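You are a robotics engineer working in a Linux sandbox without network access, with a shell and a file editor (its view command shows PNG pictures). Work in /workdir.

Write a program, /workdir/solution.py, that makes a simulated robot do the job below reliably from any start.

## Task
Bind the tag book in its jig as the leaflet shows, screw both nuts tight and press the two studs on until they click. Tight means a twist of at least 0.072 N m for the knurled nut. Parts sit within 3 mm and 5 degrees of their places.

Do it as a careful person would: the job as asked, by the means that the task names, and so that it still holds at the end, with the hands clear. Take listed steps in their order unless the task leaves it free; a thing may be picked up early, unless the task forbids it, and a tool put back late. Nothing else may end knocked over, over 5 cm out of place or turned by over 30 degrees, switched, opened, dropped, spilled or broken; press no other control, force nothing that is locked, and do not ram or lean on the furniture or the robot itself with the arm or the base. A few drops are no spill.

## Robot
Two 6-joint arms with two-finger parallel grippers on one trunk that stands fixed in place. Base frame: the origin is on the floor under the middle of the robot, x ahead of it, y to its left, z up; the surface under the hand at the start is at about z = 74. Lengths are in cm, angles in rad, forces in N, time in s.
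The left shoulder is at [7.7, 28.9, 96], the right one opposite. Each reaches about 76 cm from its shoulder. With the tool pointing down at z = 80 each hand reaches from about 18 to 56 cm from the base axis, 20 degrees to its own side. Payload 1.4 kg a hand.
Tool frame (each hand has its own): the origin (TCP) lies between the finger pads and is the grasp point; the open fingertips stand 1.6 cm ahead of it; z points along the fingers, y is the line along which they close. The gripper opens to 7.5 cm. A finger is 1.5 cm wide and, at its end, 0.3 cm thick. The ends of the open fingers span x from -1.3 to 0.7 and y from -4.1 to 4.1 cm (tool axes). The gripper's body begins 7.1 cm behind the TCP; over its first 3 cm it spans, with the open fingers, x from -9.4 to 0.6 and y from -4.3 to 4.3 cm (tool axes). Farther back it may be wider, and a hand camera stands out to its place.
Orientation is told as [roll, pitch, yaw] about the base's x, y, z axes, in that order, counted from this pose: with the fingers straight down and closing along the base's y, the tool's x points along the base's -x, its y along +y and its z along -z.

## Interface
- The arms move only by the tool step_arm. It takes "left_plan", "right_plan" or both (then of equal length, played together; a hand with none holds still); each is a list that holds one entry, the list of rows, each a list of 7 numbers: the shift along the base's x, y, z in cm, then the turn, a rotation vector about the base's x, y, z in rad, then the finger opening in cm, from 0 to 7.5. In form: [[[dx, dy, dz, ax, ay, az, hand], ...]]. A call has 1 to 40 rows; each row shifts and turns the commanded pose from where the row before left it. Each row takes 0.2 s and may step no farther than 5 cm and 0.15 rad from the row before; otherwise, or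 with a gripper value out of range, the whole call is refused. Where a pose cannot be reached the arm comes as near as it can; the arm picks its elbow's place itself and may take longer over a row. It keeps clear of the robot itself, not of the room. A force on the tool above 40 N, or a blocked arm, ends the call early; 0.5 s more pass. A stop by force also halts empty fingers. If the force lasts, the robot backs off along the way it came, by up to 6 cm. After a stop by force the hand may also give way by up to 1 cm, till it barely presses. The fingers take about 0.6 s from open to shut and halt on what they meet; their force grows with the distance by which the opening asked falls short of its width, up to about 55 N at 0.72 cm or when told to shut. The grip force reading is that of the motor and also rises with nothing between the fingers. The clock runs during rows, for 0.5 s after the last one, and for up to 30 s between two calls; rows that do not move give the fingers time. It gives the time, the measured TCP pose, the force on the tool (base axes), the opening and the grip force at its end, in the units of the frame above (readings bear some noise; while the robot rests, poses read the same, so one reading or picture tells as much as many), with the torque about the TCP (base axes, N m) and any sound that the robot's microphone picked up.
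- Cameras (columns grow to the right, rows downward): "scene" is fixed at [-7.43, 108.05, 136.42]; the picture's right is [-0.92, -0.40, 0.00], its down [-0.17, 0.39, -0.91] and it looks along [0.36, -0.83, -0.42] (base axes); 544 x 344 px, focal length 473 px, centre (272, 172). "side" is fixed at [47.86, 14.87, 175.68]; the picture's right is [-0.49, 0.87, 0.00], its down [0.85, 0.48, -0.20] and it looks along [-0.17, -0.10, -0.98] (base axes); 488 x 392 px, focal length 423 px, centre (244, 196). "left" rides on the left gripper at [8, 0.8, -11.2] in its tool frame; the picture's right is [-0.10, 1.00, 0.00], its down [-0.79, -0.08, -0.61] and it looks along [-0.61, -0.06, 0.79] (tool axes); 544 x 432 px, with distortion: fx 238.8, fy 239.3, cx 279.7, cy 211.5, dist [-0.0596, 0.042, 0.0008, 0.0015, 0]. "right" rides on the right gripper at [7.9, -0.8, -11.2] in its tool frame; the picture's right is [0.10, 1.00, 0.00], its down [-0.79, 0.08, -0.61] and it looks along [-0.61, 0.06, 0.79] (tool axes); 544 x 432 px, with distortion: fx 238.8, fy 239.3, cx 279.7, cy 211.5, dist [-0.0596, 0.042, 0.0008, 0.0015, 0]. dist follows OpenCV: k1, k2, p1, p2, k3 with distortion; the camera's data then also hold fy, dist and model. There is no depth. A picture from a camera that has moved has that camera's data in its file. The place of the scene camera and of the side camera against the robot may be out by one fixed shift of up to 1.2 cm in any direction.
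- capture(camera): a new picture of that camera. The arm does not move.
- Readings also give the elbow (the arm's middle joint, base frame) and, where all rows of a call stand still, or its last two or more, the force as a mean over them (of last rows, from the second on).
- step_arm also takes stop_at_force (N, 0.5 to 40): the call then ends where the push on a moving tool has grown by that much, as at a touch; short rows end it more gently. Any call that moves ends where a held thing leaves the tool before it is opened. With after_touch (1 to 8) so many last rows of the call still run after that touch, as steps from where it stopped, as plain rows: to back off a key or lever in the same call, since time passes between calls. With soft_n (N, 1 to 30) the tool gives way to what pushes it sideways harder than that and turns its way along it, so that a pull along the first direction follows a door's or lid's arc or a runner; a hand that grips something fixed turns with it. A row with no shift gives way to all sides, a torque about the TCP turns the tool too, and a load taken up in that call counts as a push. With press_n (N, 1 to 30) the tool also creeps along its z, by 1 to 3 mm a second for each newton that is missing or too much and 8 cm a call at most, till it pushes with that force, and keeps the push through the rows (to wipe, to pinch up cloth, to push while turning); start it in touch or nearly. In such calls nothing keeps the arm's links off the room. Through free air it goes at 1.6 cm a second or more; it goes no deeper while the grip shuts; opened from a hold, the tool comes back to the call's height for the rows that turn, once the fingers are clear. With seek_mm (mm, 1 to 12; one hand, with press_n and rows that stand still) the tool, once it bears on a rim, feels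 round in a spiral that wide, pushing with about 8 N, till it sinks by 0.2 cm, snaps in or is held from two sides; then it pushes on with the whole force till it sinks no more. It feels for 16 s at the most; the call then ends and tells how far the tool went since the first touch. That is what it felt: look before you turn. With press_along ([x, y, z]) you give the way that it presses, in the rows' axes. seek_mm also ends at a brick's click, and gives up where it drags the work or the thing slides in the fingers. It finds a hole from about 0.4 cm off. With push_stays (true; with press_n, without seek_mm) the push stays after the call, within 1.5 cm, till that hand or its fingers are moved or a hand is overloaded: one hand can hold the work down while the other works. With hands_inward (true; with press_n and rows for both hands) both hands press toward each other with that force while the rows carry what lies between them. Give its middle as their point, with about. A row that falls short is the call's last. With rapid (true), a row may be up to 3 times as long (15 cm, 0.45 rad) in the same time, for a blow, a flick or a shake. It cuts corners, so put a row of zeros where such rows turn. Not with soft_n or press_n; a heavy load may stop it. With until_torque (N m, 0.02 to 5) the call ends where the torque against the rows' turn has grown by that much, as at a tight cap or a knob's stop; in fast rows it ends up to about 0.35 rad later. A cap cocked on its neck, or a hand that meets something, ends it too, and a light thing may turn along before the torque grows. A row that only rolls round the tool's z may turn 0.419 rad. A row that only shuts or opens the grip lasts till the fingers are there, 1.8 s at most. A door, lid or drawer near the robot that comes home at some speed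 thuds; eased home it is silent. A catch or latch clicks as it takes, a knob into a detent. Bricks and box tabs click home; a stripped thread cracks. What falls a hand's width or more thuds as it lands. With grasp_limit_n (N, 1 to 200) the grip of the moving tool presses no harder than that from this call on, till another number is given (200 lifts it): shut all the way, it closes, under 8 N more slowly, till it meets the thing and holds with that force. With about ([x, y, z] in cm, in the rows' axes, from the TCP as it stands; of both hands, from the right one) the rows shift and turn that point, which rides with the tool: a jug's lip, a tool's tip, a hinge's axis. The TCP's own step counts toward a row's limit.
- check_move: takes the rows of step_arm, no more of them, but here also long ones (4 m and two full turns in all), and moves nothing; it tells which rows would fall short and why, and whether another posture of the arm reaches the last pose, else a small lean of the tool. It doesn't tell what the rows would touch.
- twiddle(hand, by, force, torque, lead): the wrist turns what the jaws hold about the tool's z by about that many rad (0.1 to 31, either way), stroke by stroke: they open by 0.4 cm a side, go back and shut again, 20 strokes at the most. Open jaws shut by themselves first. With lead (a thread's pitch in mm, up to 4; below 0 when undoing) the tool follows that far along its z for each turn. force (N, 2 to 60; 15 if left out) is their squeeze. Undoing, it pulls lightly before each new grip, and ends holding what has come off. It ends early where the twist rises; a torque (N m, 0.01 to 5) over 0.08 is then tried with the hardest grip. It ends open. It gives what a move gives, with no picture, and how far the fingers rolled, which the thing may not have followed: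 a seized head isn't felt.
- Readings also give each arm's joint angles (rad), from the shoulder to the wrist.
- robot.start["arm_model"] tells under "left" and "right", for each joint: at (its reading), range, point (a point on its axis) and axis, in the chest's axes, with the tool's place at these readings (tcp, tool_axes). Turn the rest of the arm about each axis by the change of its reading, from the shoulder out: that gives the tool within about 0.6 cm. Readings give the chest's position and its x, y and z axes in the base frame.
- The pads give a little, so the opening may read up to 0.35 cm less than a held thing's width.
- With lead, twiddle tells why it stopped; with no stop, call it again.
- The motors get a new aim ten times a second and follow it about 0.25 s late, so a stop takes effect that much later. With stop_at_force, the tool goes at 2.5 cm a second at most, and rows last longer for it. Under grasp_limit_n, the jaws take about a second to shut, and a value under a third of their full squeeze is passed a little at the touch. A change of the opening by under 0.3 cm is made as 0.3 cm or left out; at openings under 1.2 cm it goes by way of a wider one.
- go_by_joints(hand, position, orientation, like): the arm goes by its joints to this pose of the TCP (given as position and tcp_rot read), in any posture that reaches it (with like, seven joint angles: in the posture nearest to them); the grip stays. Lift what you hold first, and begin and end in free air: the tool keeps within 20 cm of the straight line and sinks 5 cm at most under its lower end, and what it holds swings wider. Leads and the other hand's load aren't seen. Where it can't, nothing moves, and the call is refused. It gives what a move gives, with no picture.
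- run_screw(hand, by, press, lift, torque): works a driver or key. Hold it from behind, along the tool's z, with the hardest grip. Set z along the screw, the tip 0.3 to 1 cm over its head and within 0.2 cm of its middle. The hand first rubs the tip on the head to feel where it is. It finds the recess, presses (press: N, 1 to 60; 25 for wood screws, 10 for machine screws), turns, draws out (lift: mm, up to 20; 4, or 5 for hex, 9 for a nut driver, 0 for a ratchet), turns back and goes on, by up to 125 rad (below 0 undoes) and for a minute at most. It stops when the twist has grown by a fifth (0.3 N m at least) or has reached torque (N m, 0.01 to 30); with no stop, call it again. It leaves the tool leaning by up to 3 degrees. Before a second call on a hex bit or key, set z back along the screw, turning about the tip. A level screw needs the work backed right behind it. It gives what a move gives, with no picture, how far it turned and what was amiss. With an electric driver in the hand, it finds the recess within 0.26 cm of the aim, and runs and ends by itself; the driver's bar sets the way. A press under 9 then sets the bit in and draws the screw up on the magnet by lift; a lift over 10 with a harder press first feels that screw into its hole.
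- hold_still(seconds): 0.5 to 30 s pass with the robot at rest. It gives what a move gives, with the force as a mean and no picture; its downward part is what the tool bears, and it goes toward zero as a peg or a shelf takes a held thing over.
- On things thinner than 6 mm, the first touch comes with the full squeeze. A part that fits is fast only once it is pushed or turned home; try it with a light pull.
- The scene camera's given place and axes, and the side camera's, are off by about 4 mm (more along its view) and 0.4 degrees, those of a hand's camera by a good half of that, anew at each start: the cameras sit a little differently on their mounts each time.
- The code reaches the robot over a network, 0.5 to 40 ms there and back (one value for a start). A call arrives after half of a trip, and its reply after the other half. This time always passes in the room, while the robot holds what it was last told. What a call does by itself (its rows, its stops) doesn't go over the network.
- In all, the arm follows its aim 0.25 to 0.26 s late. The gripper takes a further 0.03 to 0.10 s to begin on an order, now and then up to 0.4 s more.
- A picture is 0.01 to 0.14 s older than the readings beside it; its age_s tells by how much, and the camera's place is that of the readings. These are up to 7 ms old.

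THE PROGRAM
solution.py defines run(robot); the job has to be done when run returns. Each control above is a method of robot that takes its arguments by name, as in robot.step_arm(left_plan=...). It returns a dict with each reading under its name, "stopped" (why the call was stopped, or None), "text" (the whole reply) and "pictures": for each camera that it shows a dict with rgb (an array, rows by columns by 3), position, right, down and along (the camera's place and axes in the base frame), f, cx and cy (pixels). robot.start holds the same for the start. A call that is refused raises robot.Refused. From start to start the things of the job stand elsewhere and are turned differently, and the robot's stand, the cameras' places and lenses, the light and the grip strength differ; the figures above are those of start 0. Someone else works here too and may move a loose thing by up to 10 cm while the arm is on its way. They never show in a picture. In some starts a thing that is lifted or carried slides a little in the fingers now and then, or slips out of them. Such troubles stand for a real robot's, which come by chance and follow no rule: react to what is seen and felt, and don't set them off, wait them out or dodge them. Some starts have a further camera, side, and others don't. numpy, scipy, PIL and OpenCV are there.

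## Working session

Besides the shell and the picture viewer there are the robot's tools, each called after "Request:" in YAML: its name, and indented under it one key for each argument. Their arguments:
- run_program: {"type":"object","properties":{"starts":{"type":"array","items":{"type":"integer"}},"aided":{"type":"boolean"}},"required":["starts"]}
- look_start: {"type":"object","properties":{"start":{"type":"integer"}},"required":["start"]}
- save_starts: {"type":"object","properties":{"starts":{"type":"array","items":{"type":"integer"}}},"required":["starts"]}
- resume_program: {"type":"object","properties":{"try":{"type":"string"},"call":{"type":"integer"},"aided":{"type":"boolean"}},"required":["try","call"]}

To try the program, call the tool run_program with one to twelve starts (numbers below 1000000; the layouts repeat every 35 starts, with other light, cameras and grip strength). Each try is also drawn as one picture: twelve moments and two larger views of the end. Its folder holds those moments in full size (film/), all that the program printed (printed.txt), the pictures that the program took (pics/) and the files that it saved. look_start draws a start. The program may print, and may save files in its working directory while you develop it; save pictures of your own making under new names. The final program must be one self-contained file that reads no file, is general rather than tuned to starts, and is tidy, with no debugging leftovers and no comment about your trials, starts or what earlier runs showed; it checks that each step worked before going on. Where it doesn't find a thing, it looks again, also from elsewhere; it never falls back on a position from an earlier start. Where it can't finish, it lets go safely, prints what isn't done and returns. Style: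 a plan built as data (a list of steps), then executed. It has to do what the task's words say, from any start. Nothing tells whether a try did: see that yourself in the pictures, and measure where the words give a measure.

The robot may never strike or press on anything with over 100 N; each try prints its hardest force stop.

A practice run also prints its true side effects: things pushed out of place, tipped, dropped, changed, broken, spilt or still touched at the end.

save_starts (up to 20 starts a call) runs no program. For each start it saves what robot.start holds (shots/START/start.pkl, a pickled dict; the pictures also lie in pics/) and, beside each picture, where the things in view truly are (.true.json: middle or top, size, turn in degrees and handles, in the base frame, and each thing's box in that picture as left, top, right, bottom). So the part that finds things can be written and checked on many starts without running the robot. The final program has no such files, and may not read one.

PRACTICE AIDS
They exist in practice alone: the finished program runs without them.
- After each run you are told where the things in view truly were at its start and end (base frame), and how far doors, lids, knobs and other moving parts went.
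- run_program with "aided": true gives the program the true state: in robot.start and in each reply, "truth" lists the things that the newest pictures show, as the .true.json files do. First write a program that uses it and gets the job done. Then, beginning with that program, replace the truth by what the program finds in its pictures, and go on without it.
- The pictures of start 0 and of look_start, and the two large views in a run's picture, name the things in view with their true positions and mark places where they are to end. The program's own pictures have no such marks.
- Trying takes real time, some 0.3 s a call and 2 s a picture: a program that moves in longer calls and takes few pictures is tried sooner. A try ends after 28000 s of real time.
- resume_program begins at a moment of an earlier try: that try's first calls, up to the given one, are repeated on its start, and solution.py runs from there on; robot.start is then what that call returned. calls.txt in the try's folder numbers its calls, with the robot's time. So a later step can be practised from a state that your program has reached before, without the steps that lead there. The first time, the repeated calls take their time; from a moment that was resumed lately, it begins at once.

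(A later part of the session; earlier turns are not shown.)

View /workdir/v/m0.png

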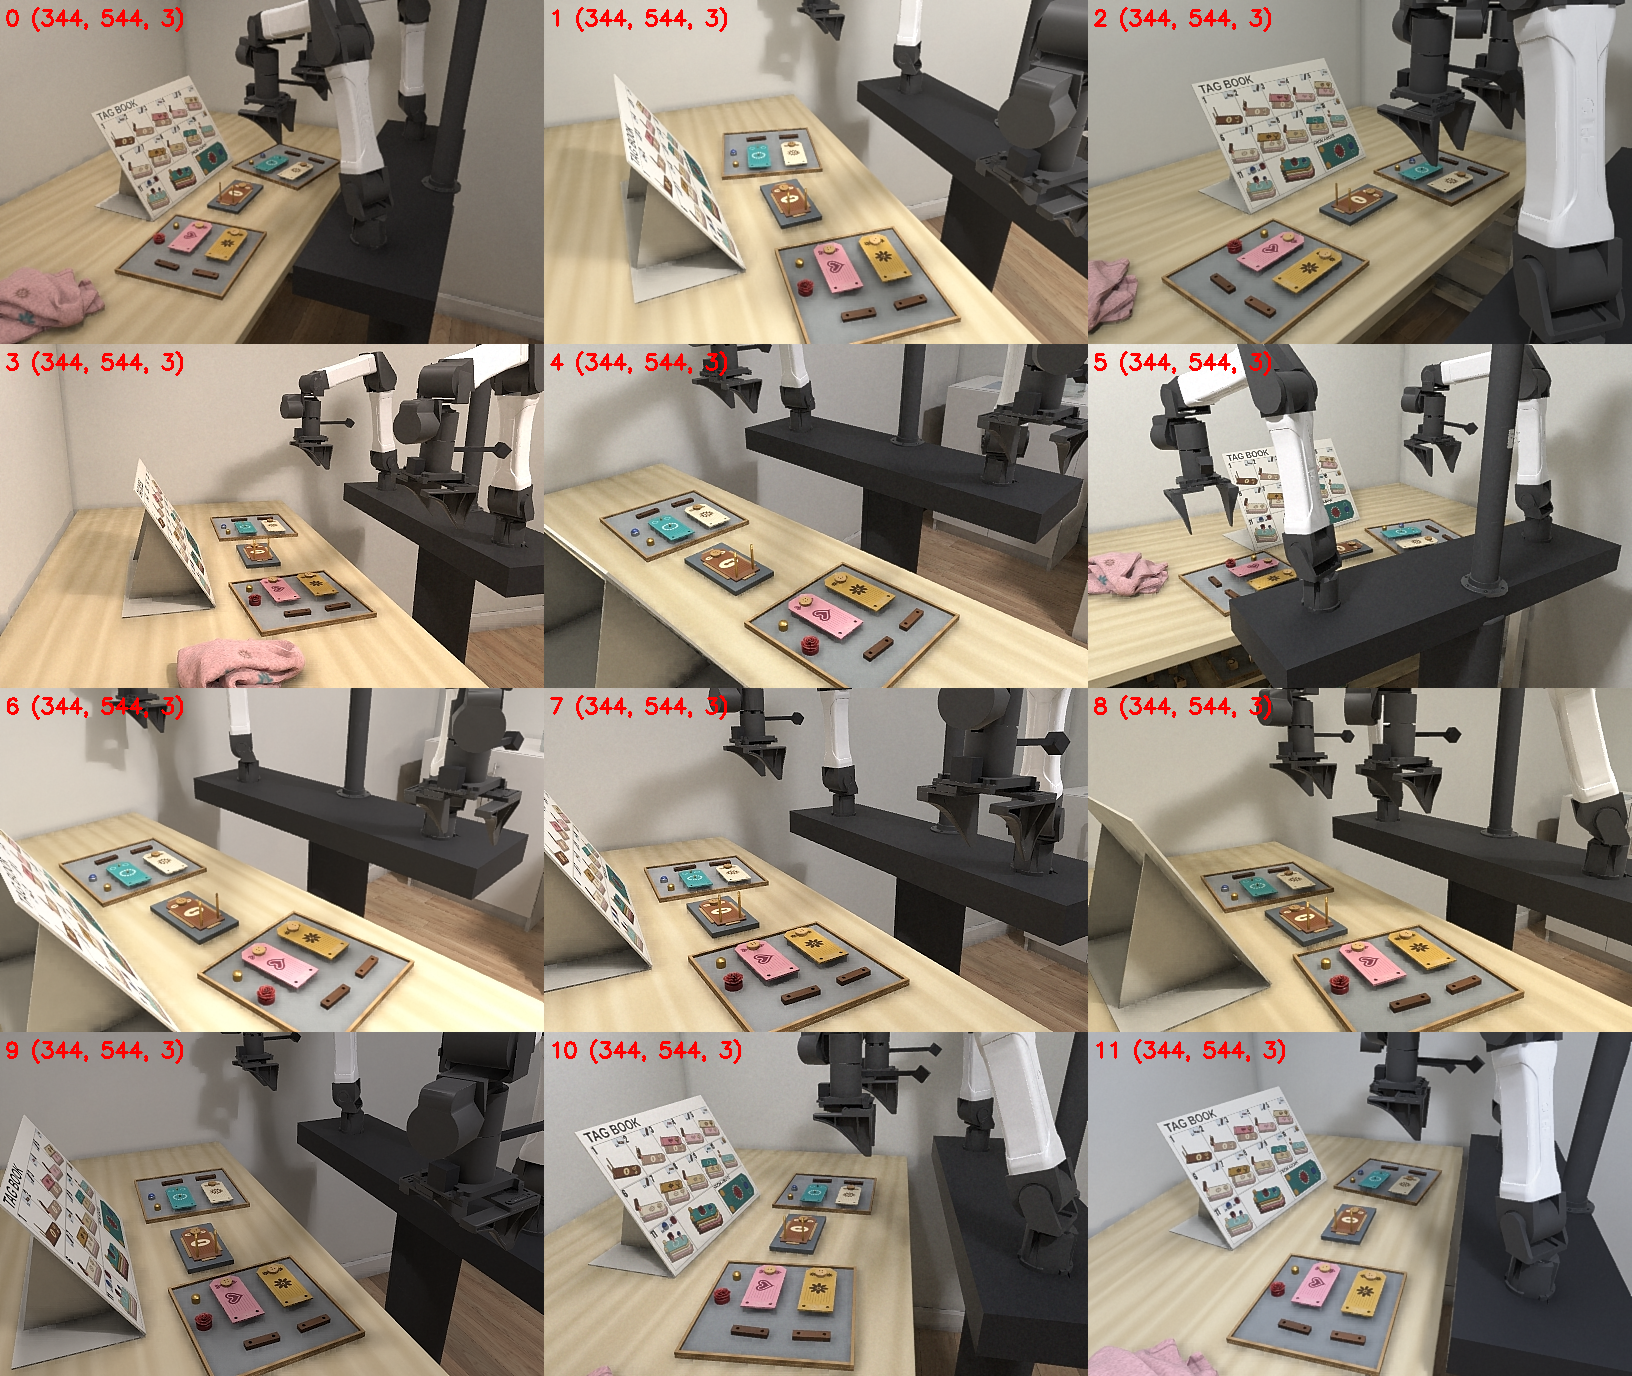

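Request:
look_start:
  start: 2

```text
clock: 0.0
left_position: [31.49, 10.47, 96.82]
left_tcp_rot: [-0.009, 0.003, -0.012]
left_ft_force: [-0.3, 0.2, 0.4]
left_ft_torque: [-0.02, 0.01, 0.01]
left_opening: 7.49
left_grasp_force: 0.0
left_joint angles: [0.576, 0.328, 0.0, 1.489, 1.323, 1.562, 0.564]
left_elbow: [14.79, 24.32, 121.0]
right_position: [30.08, -14.03, 96.77]
right_tcp_rot: [0.011, 0.005, 0.01]
right_ft_force: [1.0, -0.2, -0.2]
right_ft_torque: [0.04, 0.02, 0.02]
right_opening: 7.49
right_grasp_force: 0.0
right_joint angles: [0.506, 0.208, 0.0, 1.646, 1.286, 1.559, 0.496]
right_elbow: [12.51, -26.42, 121.8]
chest position: [0.01, -0.0, 95.99]
chest axes: [[1.0, 0.0004, 0.0], [-0.0004, 1.0, 0.0], [0.0, 0.0, 1.0]]
pictures: runs/003_start2/pics/000_scene.png, runs/003_start2/pics/000_right.png, runs/003_start2/pics/000_left.png, runs/003_start2/pics/000_side.png
```

```bash
cd /workdir; python3 - <<'E'
import json,glob,pickle,numpy as np
keys=set()
for s in range(35):
    for f in glob.glob(f'shots/{s}/pics/*.true.json'):
        j=json.load(open(f))
        for t in j['things']:
            keys.add((t['name'],tuple(sorted(t))))
for k in sorted(keys): print(k)
for s in range(0,35,3):
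    d=pickle.load(open(f'shots/{s}/start.pkl','rb'))
    for c in ('left','right'):
        p=d['pictures'][c]; print(s,c,p['rgb'].shape,p['f'],p['fy'],p['cx'],p['cy'],p['dist'],end=' | ')
    print(d['arm_model']['left']['point'][0],d['arm_model']['right']['point'][0], d['chest position'])
for f in glob.glob('shots/22/pics/*.true.json'):
    for t in json.load(open(f))['things']:
        if 'leaf' in t['name']: print(t)
E
```

```text
('back cover', ('box', 'centre', 'foot_top_z', 'name', 'size', 'tilt', 'yaw'))
('back cover', ('centre', 'foot_top_z', 'name', 'size', 'tilt', 'yaw'))
('binding jig', ('box', 'centre', 'foot_top_z', 'name', 'size', 'tilt', 'yaw'))
('binding jig', ('centre', 'foot_top_z', 'name', 'size', 'tilt', 'yaw'))
('blue jewel stud', ('box', 'centre', 'foot_top_z', 'name', 'size', 'tilt', 'yaw'))
('blue jewel stud', ('centre', 'foot_top_z', 'name', 'size', 'tilt', 'yaw'))
('cover tray', ('box', 'centre', 'foot_top_z', 'name', 'size', 'tilt', 'yaw'))
('cover tray', ('centre', 'foot_top_z', 'name', 'size', 'tilt', 'yaw'))
('cream page', ('box', 'centre', 'foot_top_z', 'name', 'size', 'tilt', 'yaw'))
('cream page', ('centre', 'foot_top_z', 'name', 'size', 'tilt', 'yaw'))
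('gold page', ('box', 'centre', 'foot_top_z', 'name', 'size', 'tilt', 'yaw'))
('gold page', ('centre', 'foot_top_z', 'name', 'size', 'tilt', 'yaw'))
('knurled nut', ('box', 'centre', 'foot_top_z', 'name', 'size', 'tilt', 'yaw'))
('knurled nut', ('centre', 'foot_top_z', 'name', 'size', 'tilt', 'yaw'))
('page tray', ('box', 'centre', 'foot_top_z', 'name', 'size', 'tilt', 'yaw'))
('page tray', ('centre', 'foot_top_z', 'name', 'size', 'tilt', 'yaw'))
('pink page', ('box', 'centre', 'foot_top_z', 'name', 'size', 'tilt', 'yaw'))
('pink page', ('centre', 'foot_top_z', 'name', 'size', 'tilt', 'yaw'))
('pink t-shirt', ('box', 'centre', 'corners', 'lies_open', 'name', 'neck', 'own_corners', 'top_z'))
('pink t-shirt', ('centre', 'corners', 'lies_open', 'name', 'neck', 'own_corners', 'top_z'))
('red rose stud', ('box', 'centre', 'foot_top_z', 'name', 'size', 'tilt', 'yaw'))
('red rose stud', ('centre', 'foot_top_z', 'name', 'size', 'tilt', 'yaw'))
('spacer bar', ('box', 'centre', 'foot_top_z', 'name', 'size', 'tilt', 'yaw'))
('spacer bar', ('centre', 'foot_top_z', 'name', 'size', 'tilt', 'yaw'))
('tag book leaflet', ('box', 'centre', 'foot_top_z', 'name', 'size', 'tilt', 'yaw'))
('teal front cover', ('box', 'centre', 'foot_top_z', 'name', 'size', 'tilt', 'yaw'))
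('teal front cover', ('centre', 'foot_top_z', 'name', 'size', 'tilt', 'yaw'))
0 left (432, 544, 3) 238.8 239.3 279.7 211.5 [-0.0596  0.042   0.0008  0.0015  0.    ] | 0 right (432, 544, 3) 238.8 239.3 279.7 211.5 [-0.0596  0.042   0.0008  0.0015  0.    ] | [6.0, 30.0, -4.09] [6.0, -30.0, -4.09] [-0.01, 0.01, 96.01]
3 left (432, 544, 3) 238.8 239.3 279.7 211.5 [-0.0596  0.042   0.0008  0.0015  0.    ] | 3 right (432, 544, 3) 238.8 239.3 279.7 211.5 [-0.0596  0.042   0.0008  0.0015  0.    ] | [6.0, 30.0, -4.09] [6.0, -30.0, -4.09] [-0.01, -0.0, 95.99]
6 left (432, 544, 3) 238.8 239.3 279.7 211.5 [-0.0596  0.042   0.0008  0.0015  0.    ] | 6 right (432, 544, 3) 238.8 239.3 279.7 211.5 [-0.0596  0.042   0.0008  0.0015  0.    ] | [6.0, 30.0, -4.09] [6.0, -30.0, -4.09] [-0.01, -0.01, 96.0]
9 left (432, 544, 3) 238.8 239.3 279.7 211.5 [-0.0596  0.042   0.0008  0.0015  0.    ] | 9 right (432, 544, 3) 238.8 239.3 279.7 211.5 [-0.0596  0.042   0.0008  0.0015  0.    ] | [6.0, 30.0, -4.09] [6.0, -30.0, -4.09] [0.0, 0.0, 95.99]
12 left (432, 544, 3) 238.8 239.3 279.7 211.5 [-0.0596  0.042   0.0008  0.0015  0.    ] | 12 right (432, 544, 3) 238.8 239.3 279.7 211.5 [-0.0596  0.042   0.0008  0.0015  0.    ] | [6.0, 30.0, -4.09] [6.0, -30.0, -4.09] [0.0, -0.03, 95.99]
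15 left (432, 544, 3) 238.8 239.3 279.7 211.5 [-0.0596  0.042   0.0008  0.0015  0.    ] | 15 right (432, 544, 3) 238.8 239.3 279.7 211.5 [-0.0596  0.042   0.0008  0.0015  0.    ] | [6.0, 30.0, -4.09] [6.0, -30.0, -4.09] [0.01, -0.01, 95.99]
18 left (432, 544, 3) 238.8 239.3 279.7 211.5 [-0.0596  0.042   0.0008  0.0015  0.    ] | 18 right (432, 544, 3) 238.8 239.3 279.7 211.5 [-0.0596  0.042   0.0008  0.0015  0.    ] | [6.0, 30.0, -4.09] [6.0, -30.0, -4.09] [0.0, 0.02, 96.0]
21 left (432, 544, 3) 238.8 239.3 279.7 211.5 [-0.0596  0.042   0.0008  0.0015  0.    ] | 21 right (432, 544, 3) 238.8 239.3 279.7 211.5 [-0.0596  0.042   0.0008  0.0015  0.    ] | [6.0, 30.0, -4.09] [6.0, -30.0, -4.09] [-0.01, -0.01, 96.0]
24 left (432, 544, 3) 238.8 239.3 279.7 211.5 [-0.0596  0.042   0.0008  0.0015  0.    ] | 24 right (432, 544, 3) 238.8 239.3 279.7 211.5 [-0.0596  0.042   0.0008  0.0015  0.    ] | [6.0, 30.0, -4.09] [6.0, -30.0, -4.09] [0.0, 0.01, 96.0]
27 left (432, 544, 3) 238.8 239.3 279.7 211.5 [-0.0596  0.042   0.0008  0.0015  0.    ] | 27 right (432, 544, 3) 238.8 239.3 279.7 211.5 [-0.0596  0.042   0.0008  0.0015  0.    ] | [6.0, 30.0, -4.09] [6.0, -30.0, -4.09] [0.01, 0.01, 95.98]
30 left (432, 544, 3) 238.8 239.3 279.7 211.5 [-0.0596  0.042   0.0008  0.0015  0.    ] | 30 right (432, 544, 3) 238.8 239.3 279.7 211.5 [-0.0596  0.042   0.0008  0.0015  0.    ] | [6.0, 30.0, -4.09] [6.0, -30.0, -4.09] [-0.01, -0.01, 96.01]
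33 left (432, 544, 3) 238.8 239.3 279.7 211.5 [-0.0596  0.042   0.0008  0.0015  0.    ] | 33 right (432, 544, 3) 238.8 239.3 279.7 211.5 [-0.0596  0.042   0.0008  0.0015  0.    ] | [6.0, 30.0, -4.09] [6.0, -30.0, -4.09] [0.02, -0.01, 96.0]
{'name': 'tag book leaflet', 'centre': [64.8, 10.0, 87.3], 'size': [42.0, 19.3, 26.5], 'yaw': -87.0, 'tilt': 0, 'foot_top_z': [74.0, 100.5], 'box': [40, 17, 229, 202]}
{'name': 'tag book leaflet', 'centre': [64.8, 10.0, 87.3], 'size': [42.0, 19.3, 26.5], 'yaw': -87.0, 'tilt': 0, 'foot_top_z': [74.0, 100.5], 'box': [0, 130, 242, 344]}
{'name': 'tag book leaflet', 'centre': [64.8, 10.0, 87.3], 'size': [42.0, 19.3, 26.5], 'yaw': -87.0, 'tilt': 0, 'foot_top_z': [74.0, 100.5], 'box': [427, 268, 590, 460]}
{'name': 'tag book leaflet', 'centre': [64.8, 10.0, 87.3], 'size': [42.0, 19.3, 26.5], 'yaw': -87.0, 'tilt': 0, 'foot_top_z': [74.0, 100.5], 'box': [179, 212, 480, 442]}
```

View /workdir/runs/003_start2/pics/000_scene.png

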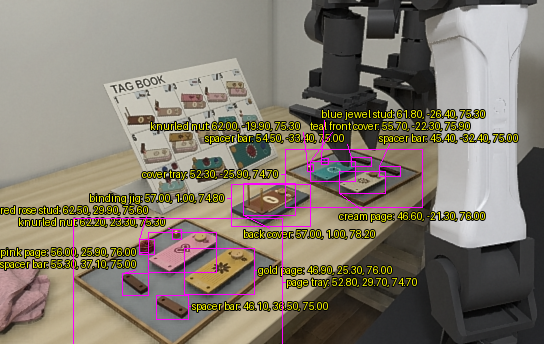

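```bash
cd /workdir; cat > solution.py <<'E'
import numpy as np, pickle
from scipy.spatial.transform import Rotation as Rot
def run(robot):
    st=robot.start
    log=[]
    def pose(r,h): return np.array(r[h+'_position']),Rot.from_euler('xyz',r[h+'_tcp_rot'])
    cur={'r':st}
    cmd={h:pose(st,h) for h in ('left','right')}
    def go(h,p,e,op=7.5):
        p0,R0=cmd[h]; R1=Rot.from_euler('xyz',e)
        d=np.array(p)-p0; w=(R1*R0.inv()).as_rotvec()
        n=int(max(np.linalg.norm(d)/3,np.linalg.norm(w)/0.1,1))+1
        rows=[list(map(float,[*(d/n),*(w/n),op]))]*n+[[0,0,0,0,0,0,op]]*2
        r=robot.step_arm(**{h+'_plan':[rows]})
        cmd[h]=(np.array(p,float),R1)
        print('go',h,p,e,'->',r[h+'_position'],r[h+'_tcp_rot'],r['stopped'],r[h+'_ft_force'],list(r.get('pictures',{}).keys()))
        return r
    def cap(c):
        r=robot.capture(camera=c)
        log.append(r)
        return r
    r=go('left',[32,6,98],[0,0,0])
    print(r['text']); print(r.keys())
    r=cap('left'); print(r['text']); print(r.keys()); print(r.get('truth'))
    go('left',[46,0,100],[0,-0.9,0]); cap('left')
    go('left',[46,12,100],[0,-0.9,0]); cap('left')
    go('left',[48,6,96],[0,-0.9,0]); cap('left')
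    go('left',[42,6,92],[0,0,0]); cap('left')
    go('left',[45,6,86],[0,0,0]); cap('left')
    go('left',[45,6,86],[0,0,0],0); cap('left')
    go('left',[45,6,86],[0,0,0],2); cap('left')
    go('left',[45,10,86],[0,0,-1.57]); cap('left'); cap('scene')
    go('left',[45,10,90],[0,0,0]);
    go('left',[45,30,90],[0,0,0]); cap('left')
    go('left',[50,30,82],[0,0,0]); cap('left')
    go('left',[45,40,82],[0,0,0]); cap('left')
    go('right',[44,-18,90],[0,0,0]); cap('right')
    go('right',[48,-18,81],[0,0,0]); cap('right')
    pickle.dump(log,open('log.pkl','wb'))
E
```

```text
(no output)
```

Request:
run_program:
  starts: [0]
  aided: true

```text
start 0: the program ran to its end; ended at 34 s after 30 calls; force stops 0; side effects: none; picture: runs/004_start0/film.png
truly, at the start (base frame, cm): spacer bar middle [46.1, 40.1, 75.0], turned -91.0 degrees; pink page middle [46.8, 28.9, 76.0], turned -87.0 degrees; spacer bar middle [34.5, -25.5, 75.0], turned -105.0 degrees; cream page middle [37.2, -14.6, 76.0], turned -104.0 degrees; spacer bar middle [36.9, 39.6, 75.0], turned -85.0 degrees; gold page middle [37.6, 28.4, 76.0], turned -87.0 degrees; spacer bar middle [43.4, -27.7, 75.0], turned -99.0 degrees; teal front cover middle [46.1, -16.8, 75.9], turned -104.0 degrees; knurled nut middle [52.9, 26.3, 75.3], turned -87.0 degrees; knurled nut middle [52.6, -15.4, 75.3], turned -104.0 degrees; red rose stud middle [53.2, 32.9, 75.6], turned -87.0 degrees; blue jewel stud middle [51.6, -21.8, 75.3], turned -104.0 degrees; back cover middle [47.0, 6.0, 78.2], turned -90.0 degrees; binding jig middle [47.0, 6.0, 74.8], turned -90.0 degrees; cover tray middle [42.2, -20.0, 74.7], turned -104.0 degrees; page tray middle [43.5, 32.7, 74.7], turned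 -87.0 degrees
truly, at the end (base frame, cm): spacer bar middle [46.1, 40.1, 75.0], turned -91.0 degrees; pink page middle [46.8, 28.9, 76.0], turned -87.0 degrees; spacer bar middle [34.5, -25.5, 75.0], turned -105.0 degrees; cream page middle [37.2, -14.6, 76.0], turned -104.0 degrees; spacer bar middle [36.9, 39.6, 75.0], turned -85.0 degrees; gold page middle [37.6, 28.4, 76.0], turned -87.0 degrees; spacer bar middle [43.4, -27.7, 75.0], turned -99.0 degrees; teal front cover middle [46.1, -16.8, 75.9], turned -104.0 degrees; knurled nut middle [52.9, 26.3, 75.3], turned -87.0 degrees; knurled nut middle [52.6, -15.4, 75.3], turned -104.0 degrees; red rose stud middle [53.2, 32.9, 75.6], turned -87.0 degrees; blue jewel stud middle [51.6, -21.8, 75.3], turned -104.0 degrees; cover tray middle [42.2, -20.0, 74.7], turned -104.0 degrees; page tray middle [43.5, 32.7, 74.7], turned -87.0 degrees; back cover middle [47.0, 6.0, 78.2], turned -90.0 degrees; binding jig middle [47.0, 6.0, 74.8], turned -90.0 degrees
.3, 75.3], 'size': [1.5, 1.5, 1.5], 'yaw': -87.0, 'tilt': 0, 'foot_top_z': [74.6, 76.1]}, {'name': 'knurled nut', 'centre': [52.6, -15.4, 75.3], 'size': [1.5, 1.5, 1.5], 'yaw': -104.0, 'tilt': 0, 'foot_top_z': [74.6, 76.1]}, {'name': 'red rose stud', 'centre': [53.2, 32.9, 75.6], 'size': [2.9, 2.9, 2.1], 'yaw': -87.0, 'tilt': 0, 'foot_top_z': [74.6, 76.6]}, {'name': 'blue jewel stud', 'centre': [51.6, -21.8, 75.3], 'size': [1.8, 1.8, 1.4], 'yaw': -104.0, 'tilt': 0, 'foot_top_z': [74.6, 76.0]}, {'name': 'back cover', 'centre': [47.0, 6.0, 78.2], 'size': [12.4, 5.6, 5.7], 'yaw': -90.0, 'tilt': 0, 'foot_top_z': [75.4, 81.1]}, {'name': 'binding jig', 'centre': [47.0, 6.0, 74.8], 'size': [16.4, 9.2, 1.7], 'yaw': -90.0, 'tilt': 0, 'foot_top_z': [74.0, 75.7]}, {'name':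 'cover tray', 'centre': [42.2, -20.0, 74.7], 'size': [25.0, 25.0, 1.5], 'yaw': -104.0, 'tilt': 0, 'foot_top_z': [74.0, 75.5]}, {'name': 'page tray', 'centre': [43.5, 32.7, 74.7], 'size': [25.0, 25.0, 1.5], 'yaw': -87.0, 'tilt': 0, 'foot_top_z': [74.0, 75.5]}]
go left [46, 0, 100] [0, -0.9, 0] -> [46.14, 0.02, 99.05] [0.004, -0.873, -0.004] None [6.3, -5.9, 2.0] []
go left [46, 12, 100] [0, -0.9, 0] -> [46.19, 12.23, 99.67] [0.012, -0.888, 0.004] None [4.9, -3.9, 2.0] []
go left [48, 6, 96] [0, -0.9, 0] -> [47.43, 6.55, 95.67] [0.012, -0.88, -0.025] None [-5.9, 5.3, -2.6] []
go left [42, 6, 92] [0, 0, 0] -> [41.91, 6.01, 92.5] [0.005, -0.017, 0.002] None [-9.0, 6.4, -2.7] []
go left [45, 6, 86] [0, 0, 0] -> [44.59, 6.26, 86.61] [0.014, 0.0, 0.007] None [-10.6, 5.9, -1.6] []
go left [45, 6, 86] [0, 0, 0] -> [44.84, 6.14, 86.75] [0.007, -0.012, 0.002] None [-4.2, 1.7, 1.0] []
go left [45, 6, 86] [0, 0, 0] -> [44.84, 6.13, 86.74] [0.007, -0.01, 0.003] None [-11.7, 5.9, -1.6] []
go left [45, 10, 86] [0, 0, -1.57] -> [44.94, 10.41, 85.13] [-0.016, 0.023, -1.555] None [9.4, -5.1, -0.6] []
go left [45, 10, 90] [0, 0, 0] -> [45.26, 9.94, 90.03] [0.004, -0.012, -0.016] None [2.8, -1.5, 0.5] []
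go left [45, 30, 90] [0, 0, 0] -> [44.83, 30.17, 89.29] [0.008, 0.024, 0.014] None [7.2, -0.6, 0.2] []
go left [50, 30, 82] [0, 0, 0] -> [49.54, 30.19, 82.57] [0.009, 0.006, 0.012] None [-9.3, 0.3, 0.3] []
go left [45, 40, 82] [0, 0, 0] -> [44.69, 39.99, 81.24] [0.005, 0.028, 0.012] None [7.8, 2.4, -1.3] []
go right [44, -18, 90] [0, 0, 0] -> [43.46, -17.83, 90.29] [0.003, 0.005, -0.004] None [-9.3, -2.0, -1.7] []
go right [48, -18, 81] [0, 0, 0] -> [47.46, -17.76, 81.42] [0.0, 0.012, -0.002] None [-9.1, -1.5, 0.1] []
```

```bash
cd /workdir; ls -R runs/004_start0 | head -80; cat runs/004_start0/calls.txt | cut -c1-200; head -c 2500 runs/004_start0/printed.txt
```

```text
runs/004_start0:
calls.txt
film
film.png
log.pkl
pics
printed.txt
solution.py

runs/004_start0/film:
00_0s.png
01_6s.png
02_6s.png
03_12s.png
04_20s.png
05_20s.png
06_20s.png
07_20s.png
08_26s.png
09_32s.png
10_32s.png
11_34s.png

runs/004_start0/pics:
000_left.json
000_left.png
000_right.json
000_right.png
000_scene.json
000_scene.png
000_side.json
000_side.png
002_left.json
002_left.png
004_left.json
004_left.png
007_left.json
007_left.png
009_left.json
009_left.png
011_left.json
011_left.png
014_left.json
014_left.png
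016_left.json
016_left.png
018_left.json
018_left.png
021_left.json
021_left.png
022_scene.json
022_scene.png
026_left.json
026_left.png
028_left.json
028_left.png
030_left.json
030_left.png
033_right.json
033_right.png
035_right.json
035_right.png
1 1.4 s step_arm
2 1.4 s capture
3 4.1 s step_arm
4 4.2 s capture
5 6.1 s step_arm
6 6.1 s capture
7 7.7 s step_arm
8 7.7 s capture
9 10.6 s step_arm
10 10.6 s capture
11 12.1 s step_arm
12 12.2 s capture
13 13.9 s step_arm
14 14.0 s capture
15 15.5 s step_arm
16 15.5 s capture
17 19.7 s step_arm
18 19.7 s capture
19 19.8 s capture
20 23.9 s step_arm
21 26.3 s step_arm
22 26.3 s capture
23 28.1 s step_arm
24 28.2 s capture
25 29.9 s step_arm
26 30.0 s capture
27 32.3 s step_arm
28 32.4 s capture
29 34.2 s step_arm
30 34.2 s capture
go left [32, 6, 98] [0, 0, 0] -> [31.82, 6.08, 98.29] [-0.014, -0.004, -0.007] None [-6.9, 6.0, -3.2] []
clock: 1.4
left_position: [31.82, 6.08, 98.29]
left_tcp_rot: [-0.014, -0.004, -0.007]
left_ft_force: [-6.9, 6.0, -3.2]
left_mean force: [-5.8, 4.74, -3.23]
left_ft_torque: [-0.03, 0.0, -0.08]
left_opening: 7.49
left_grasp_force: 0.0
left_joint angles: [0.665, 0.436, 0.0, 1.278, 1.415, 1.562, 0.66]
left_elbow: [16.39, 21.9, 119.9]
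right_position: [28.8, -16.85, 100.23]
right_tcp_rot: [0.009, 0.004, 0.009]
right_ft_force: [0.1, 0.4, -0.2]
right_mean force: [0.19, 0.02, -0.27]
right_ft_torque: [-0.01, 0.0, 0.0]
right_opening: 7.49
right_grasp_force: 0.0
right_joint angles: [0.447, 0.117, 0.0, 1.614, 1.41, 1.562, 0.44]
right_elbow: [10.59, -27.79, 122.2]
left joints allow a turn about the tool's z of: [2.793, -1.396]
chest position: [-0.01, 0.01, 96.01]
chest axes: [[1.0, 0.0, 0.0], [0.0, 1.0, 0.0], [0.0, 0.0, 1.0]]
dict_keys(['stopped', 'text', 'clock', 'left_position', 'left_tcp_rot', 'left_ft_force', 'left_mean force', 'left_ft_torque', 'left_opening', 'left_grasp_force', 'left_joint angles', 'left_elbow', 'right_position', 'right_tcp_rot', 'right_ft_force', 'right_mean force', 'right_ft_torque', 'right_opening', 'right_grasp_force', 'right_joint angles', 'right_elbow', "left joints allow a turn about the tool's z of", 'chest position', 'chest axes', 'truth', 'pictures'])
taken
dict_keys(['stopped', 'text', 'taken', 'truth', 'pictures'])
[{'name': 'spacer bar', 'centre': [46.1, 40.1, 75.0], 'size': [1.4, 5.6, 0.8], 'yaw': -91.0, 'tilt': 0, 'foot_top_z': [74.6, 75.4]}, {'name': 'pink page', 'centre': [46.8, 28.9, 76.0], 'size': [12.4, 5.6, 1.1], 'yaw': -87.0, 'tilt': 0, 'foot_top_z': [75.5, 76.5]}, {'name': 'spacer bar', 'centre': [34.5, -25.5, 75.0], 'size': [1.4, 5.6, 0.8], 'yaw': -105.0, 'tilt': 0, 'foot_top_z': [74.6, 75.4]}, {'name': 'cream page', 'centre': [37.2, -14.6, 76.0], 'size': [12.4, 5.6, 1.1], 'yaw': -104.0, 'tilt': 0, 'foot_top_z': [75.5, 76.5]}, {'name': 'spacer bar', 'centre': [36.9, 39.6, 75.0], 'size': [1.4, 5.6, 0.8], 'yaw': -85.0, 'tilt': 0, 'foot_top_z': [74.6, 75.4]}, {'name': 'gold page', 'centre': [37.6, 28.4, 76.0], 'size': [12.4, 5.6, 1.1], 'yaw': -87.0, 'tilt': 0, 'foot_top_z':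 [75.5, 76.5]}, {'name': 'spacer bar', 'centre': [43.4, -27.7, 75.0], 'size': [1.4, 5.6, 0.8], 'yaw': -99.0, 'tilt': 0, 'foot_top_z': [74.6, 75.4]}, {'name': 'teal front cover', 'centre': [46.1, -16.8, 75.9], 'size': [12.4, 5.6, 0.9], 'yaw': -104.0, 'til
```

```bash
cd /workdir; cat > tools/mont.py <<'E'
import sys,cv2,numpy as np
# usage: mont.py out cols scale [crop x0,y0,x1,y1|-] [rot] files...
out,cols,sc,crop=sys.argv[1],int(sys.argv[2]),float(sys.argv[3]),sys.argv[4]
fs=sys.argv[5:]
rot=fs[0]=='rot'
if rot: fs=fs[1:]
ims=[]
for f in fs:
    im=cv2.imread(f)
    if crop!='-':
        x0,y0,x1,y1=map(int,crop.split(',')); im=im[y0:y1,x0:x1]
    if rot: im=im[::-1,::-1]
    im=cv2.resize(im,None,fx=sc,fy=sc,interpolation=cv2.INTER_CUBIC if sc>1 else cv2.INTER_AREA)
    cv2.putText(im,f.split('/')[-1][:-4],(3,14),0,0.5,(0,0,255),1); ims.append(im)
H=max(i.shape[0] for i in ims);W=max(i.shape[1] for i in ims)
ims=[cv2.copyMakeBorder(i,0,H-i.shape[0],0,W-i.shape[1],0) for i in ims]
while len(ims)%cols: ims.append(ims[0]*0)
cv2.imwrite(out,np.vstack([np.hstack(ims[i:i+cols]) for i in range(0,len(ims),cols)]))
E
P=runs/004_start0/pics; python3 tools/mont.py v/a.png 3 1 - $P/00[2479]_left.png $P/01*_left.png $P/021_left.png $P/022_scene.png $P/026_left.png $P/028_left.png
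```

```text
(no output)
```

View /workdir/v/a.png

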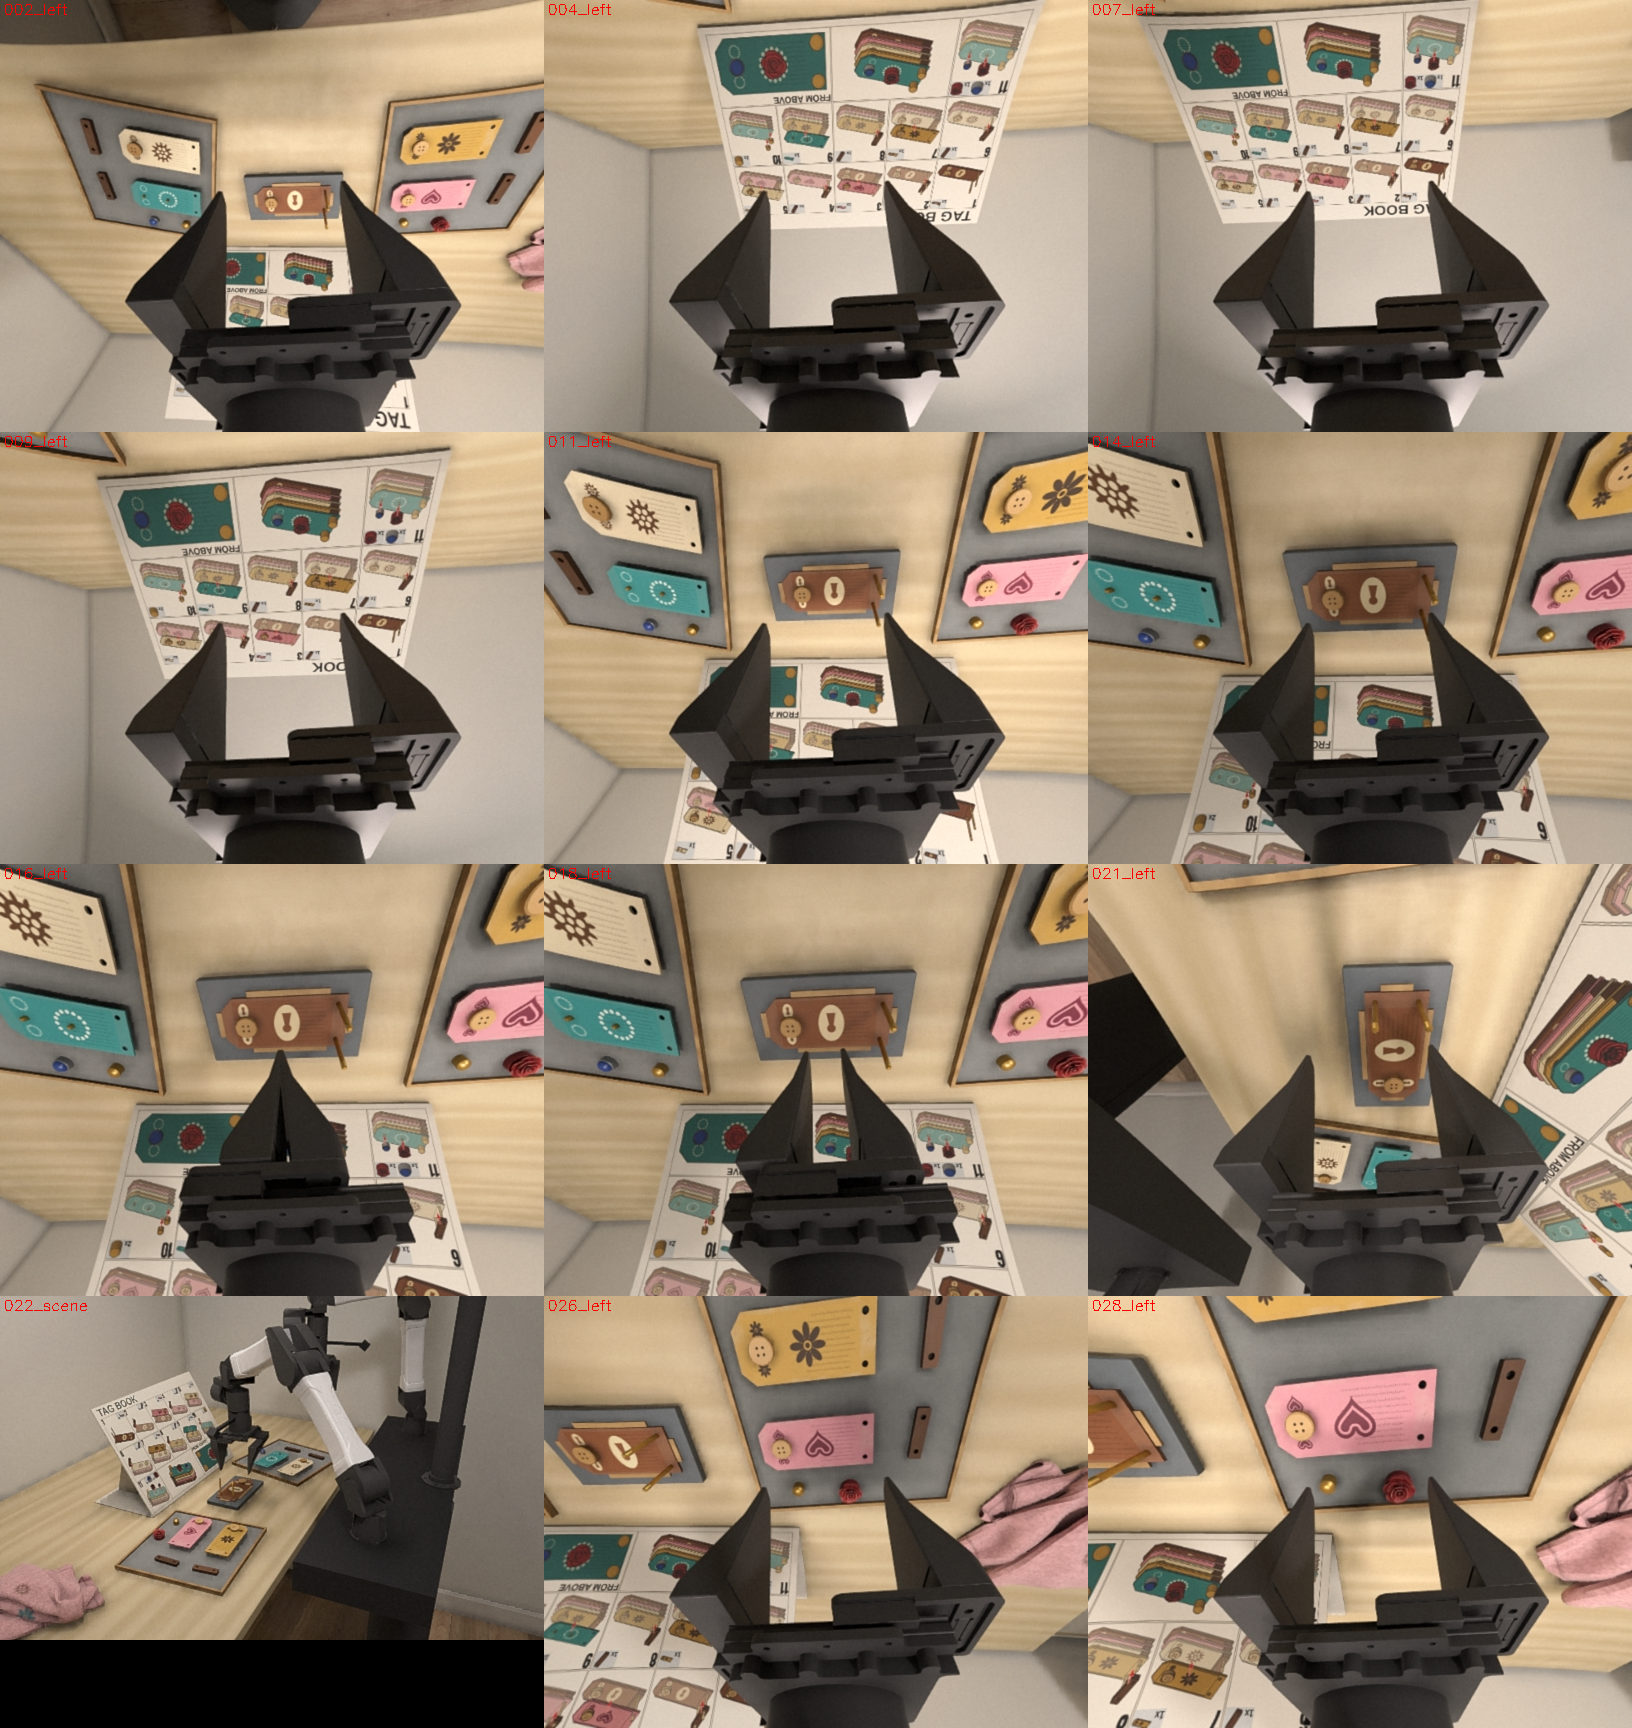

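```bash
cd /workdir; P=runs/004_start0/pics; python3 tools/mont.py v/a.png 1 4 90,10,460,250 rot $P/009_left.png;  python3 tools/mont.py v/b.png 1 4 160,50,460,230 $P/028_left.png $P/016_left.png; python3 tools/mont.py v/c.png 1 3 40,0,460,230 $P/035_right.png $P/030_left.png
```

```text
(no output)
```

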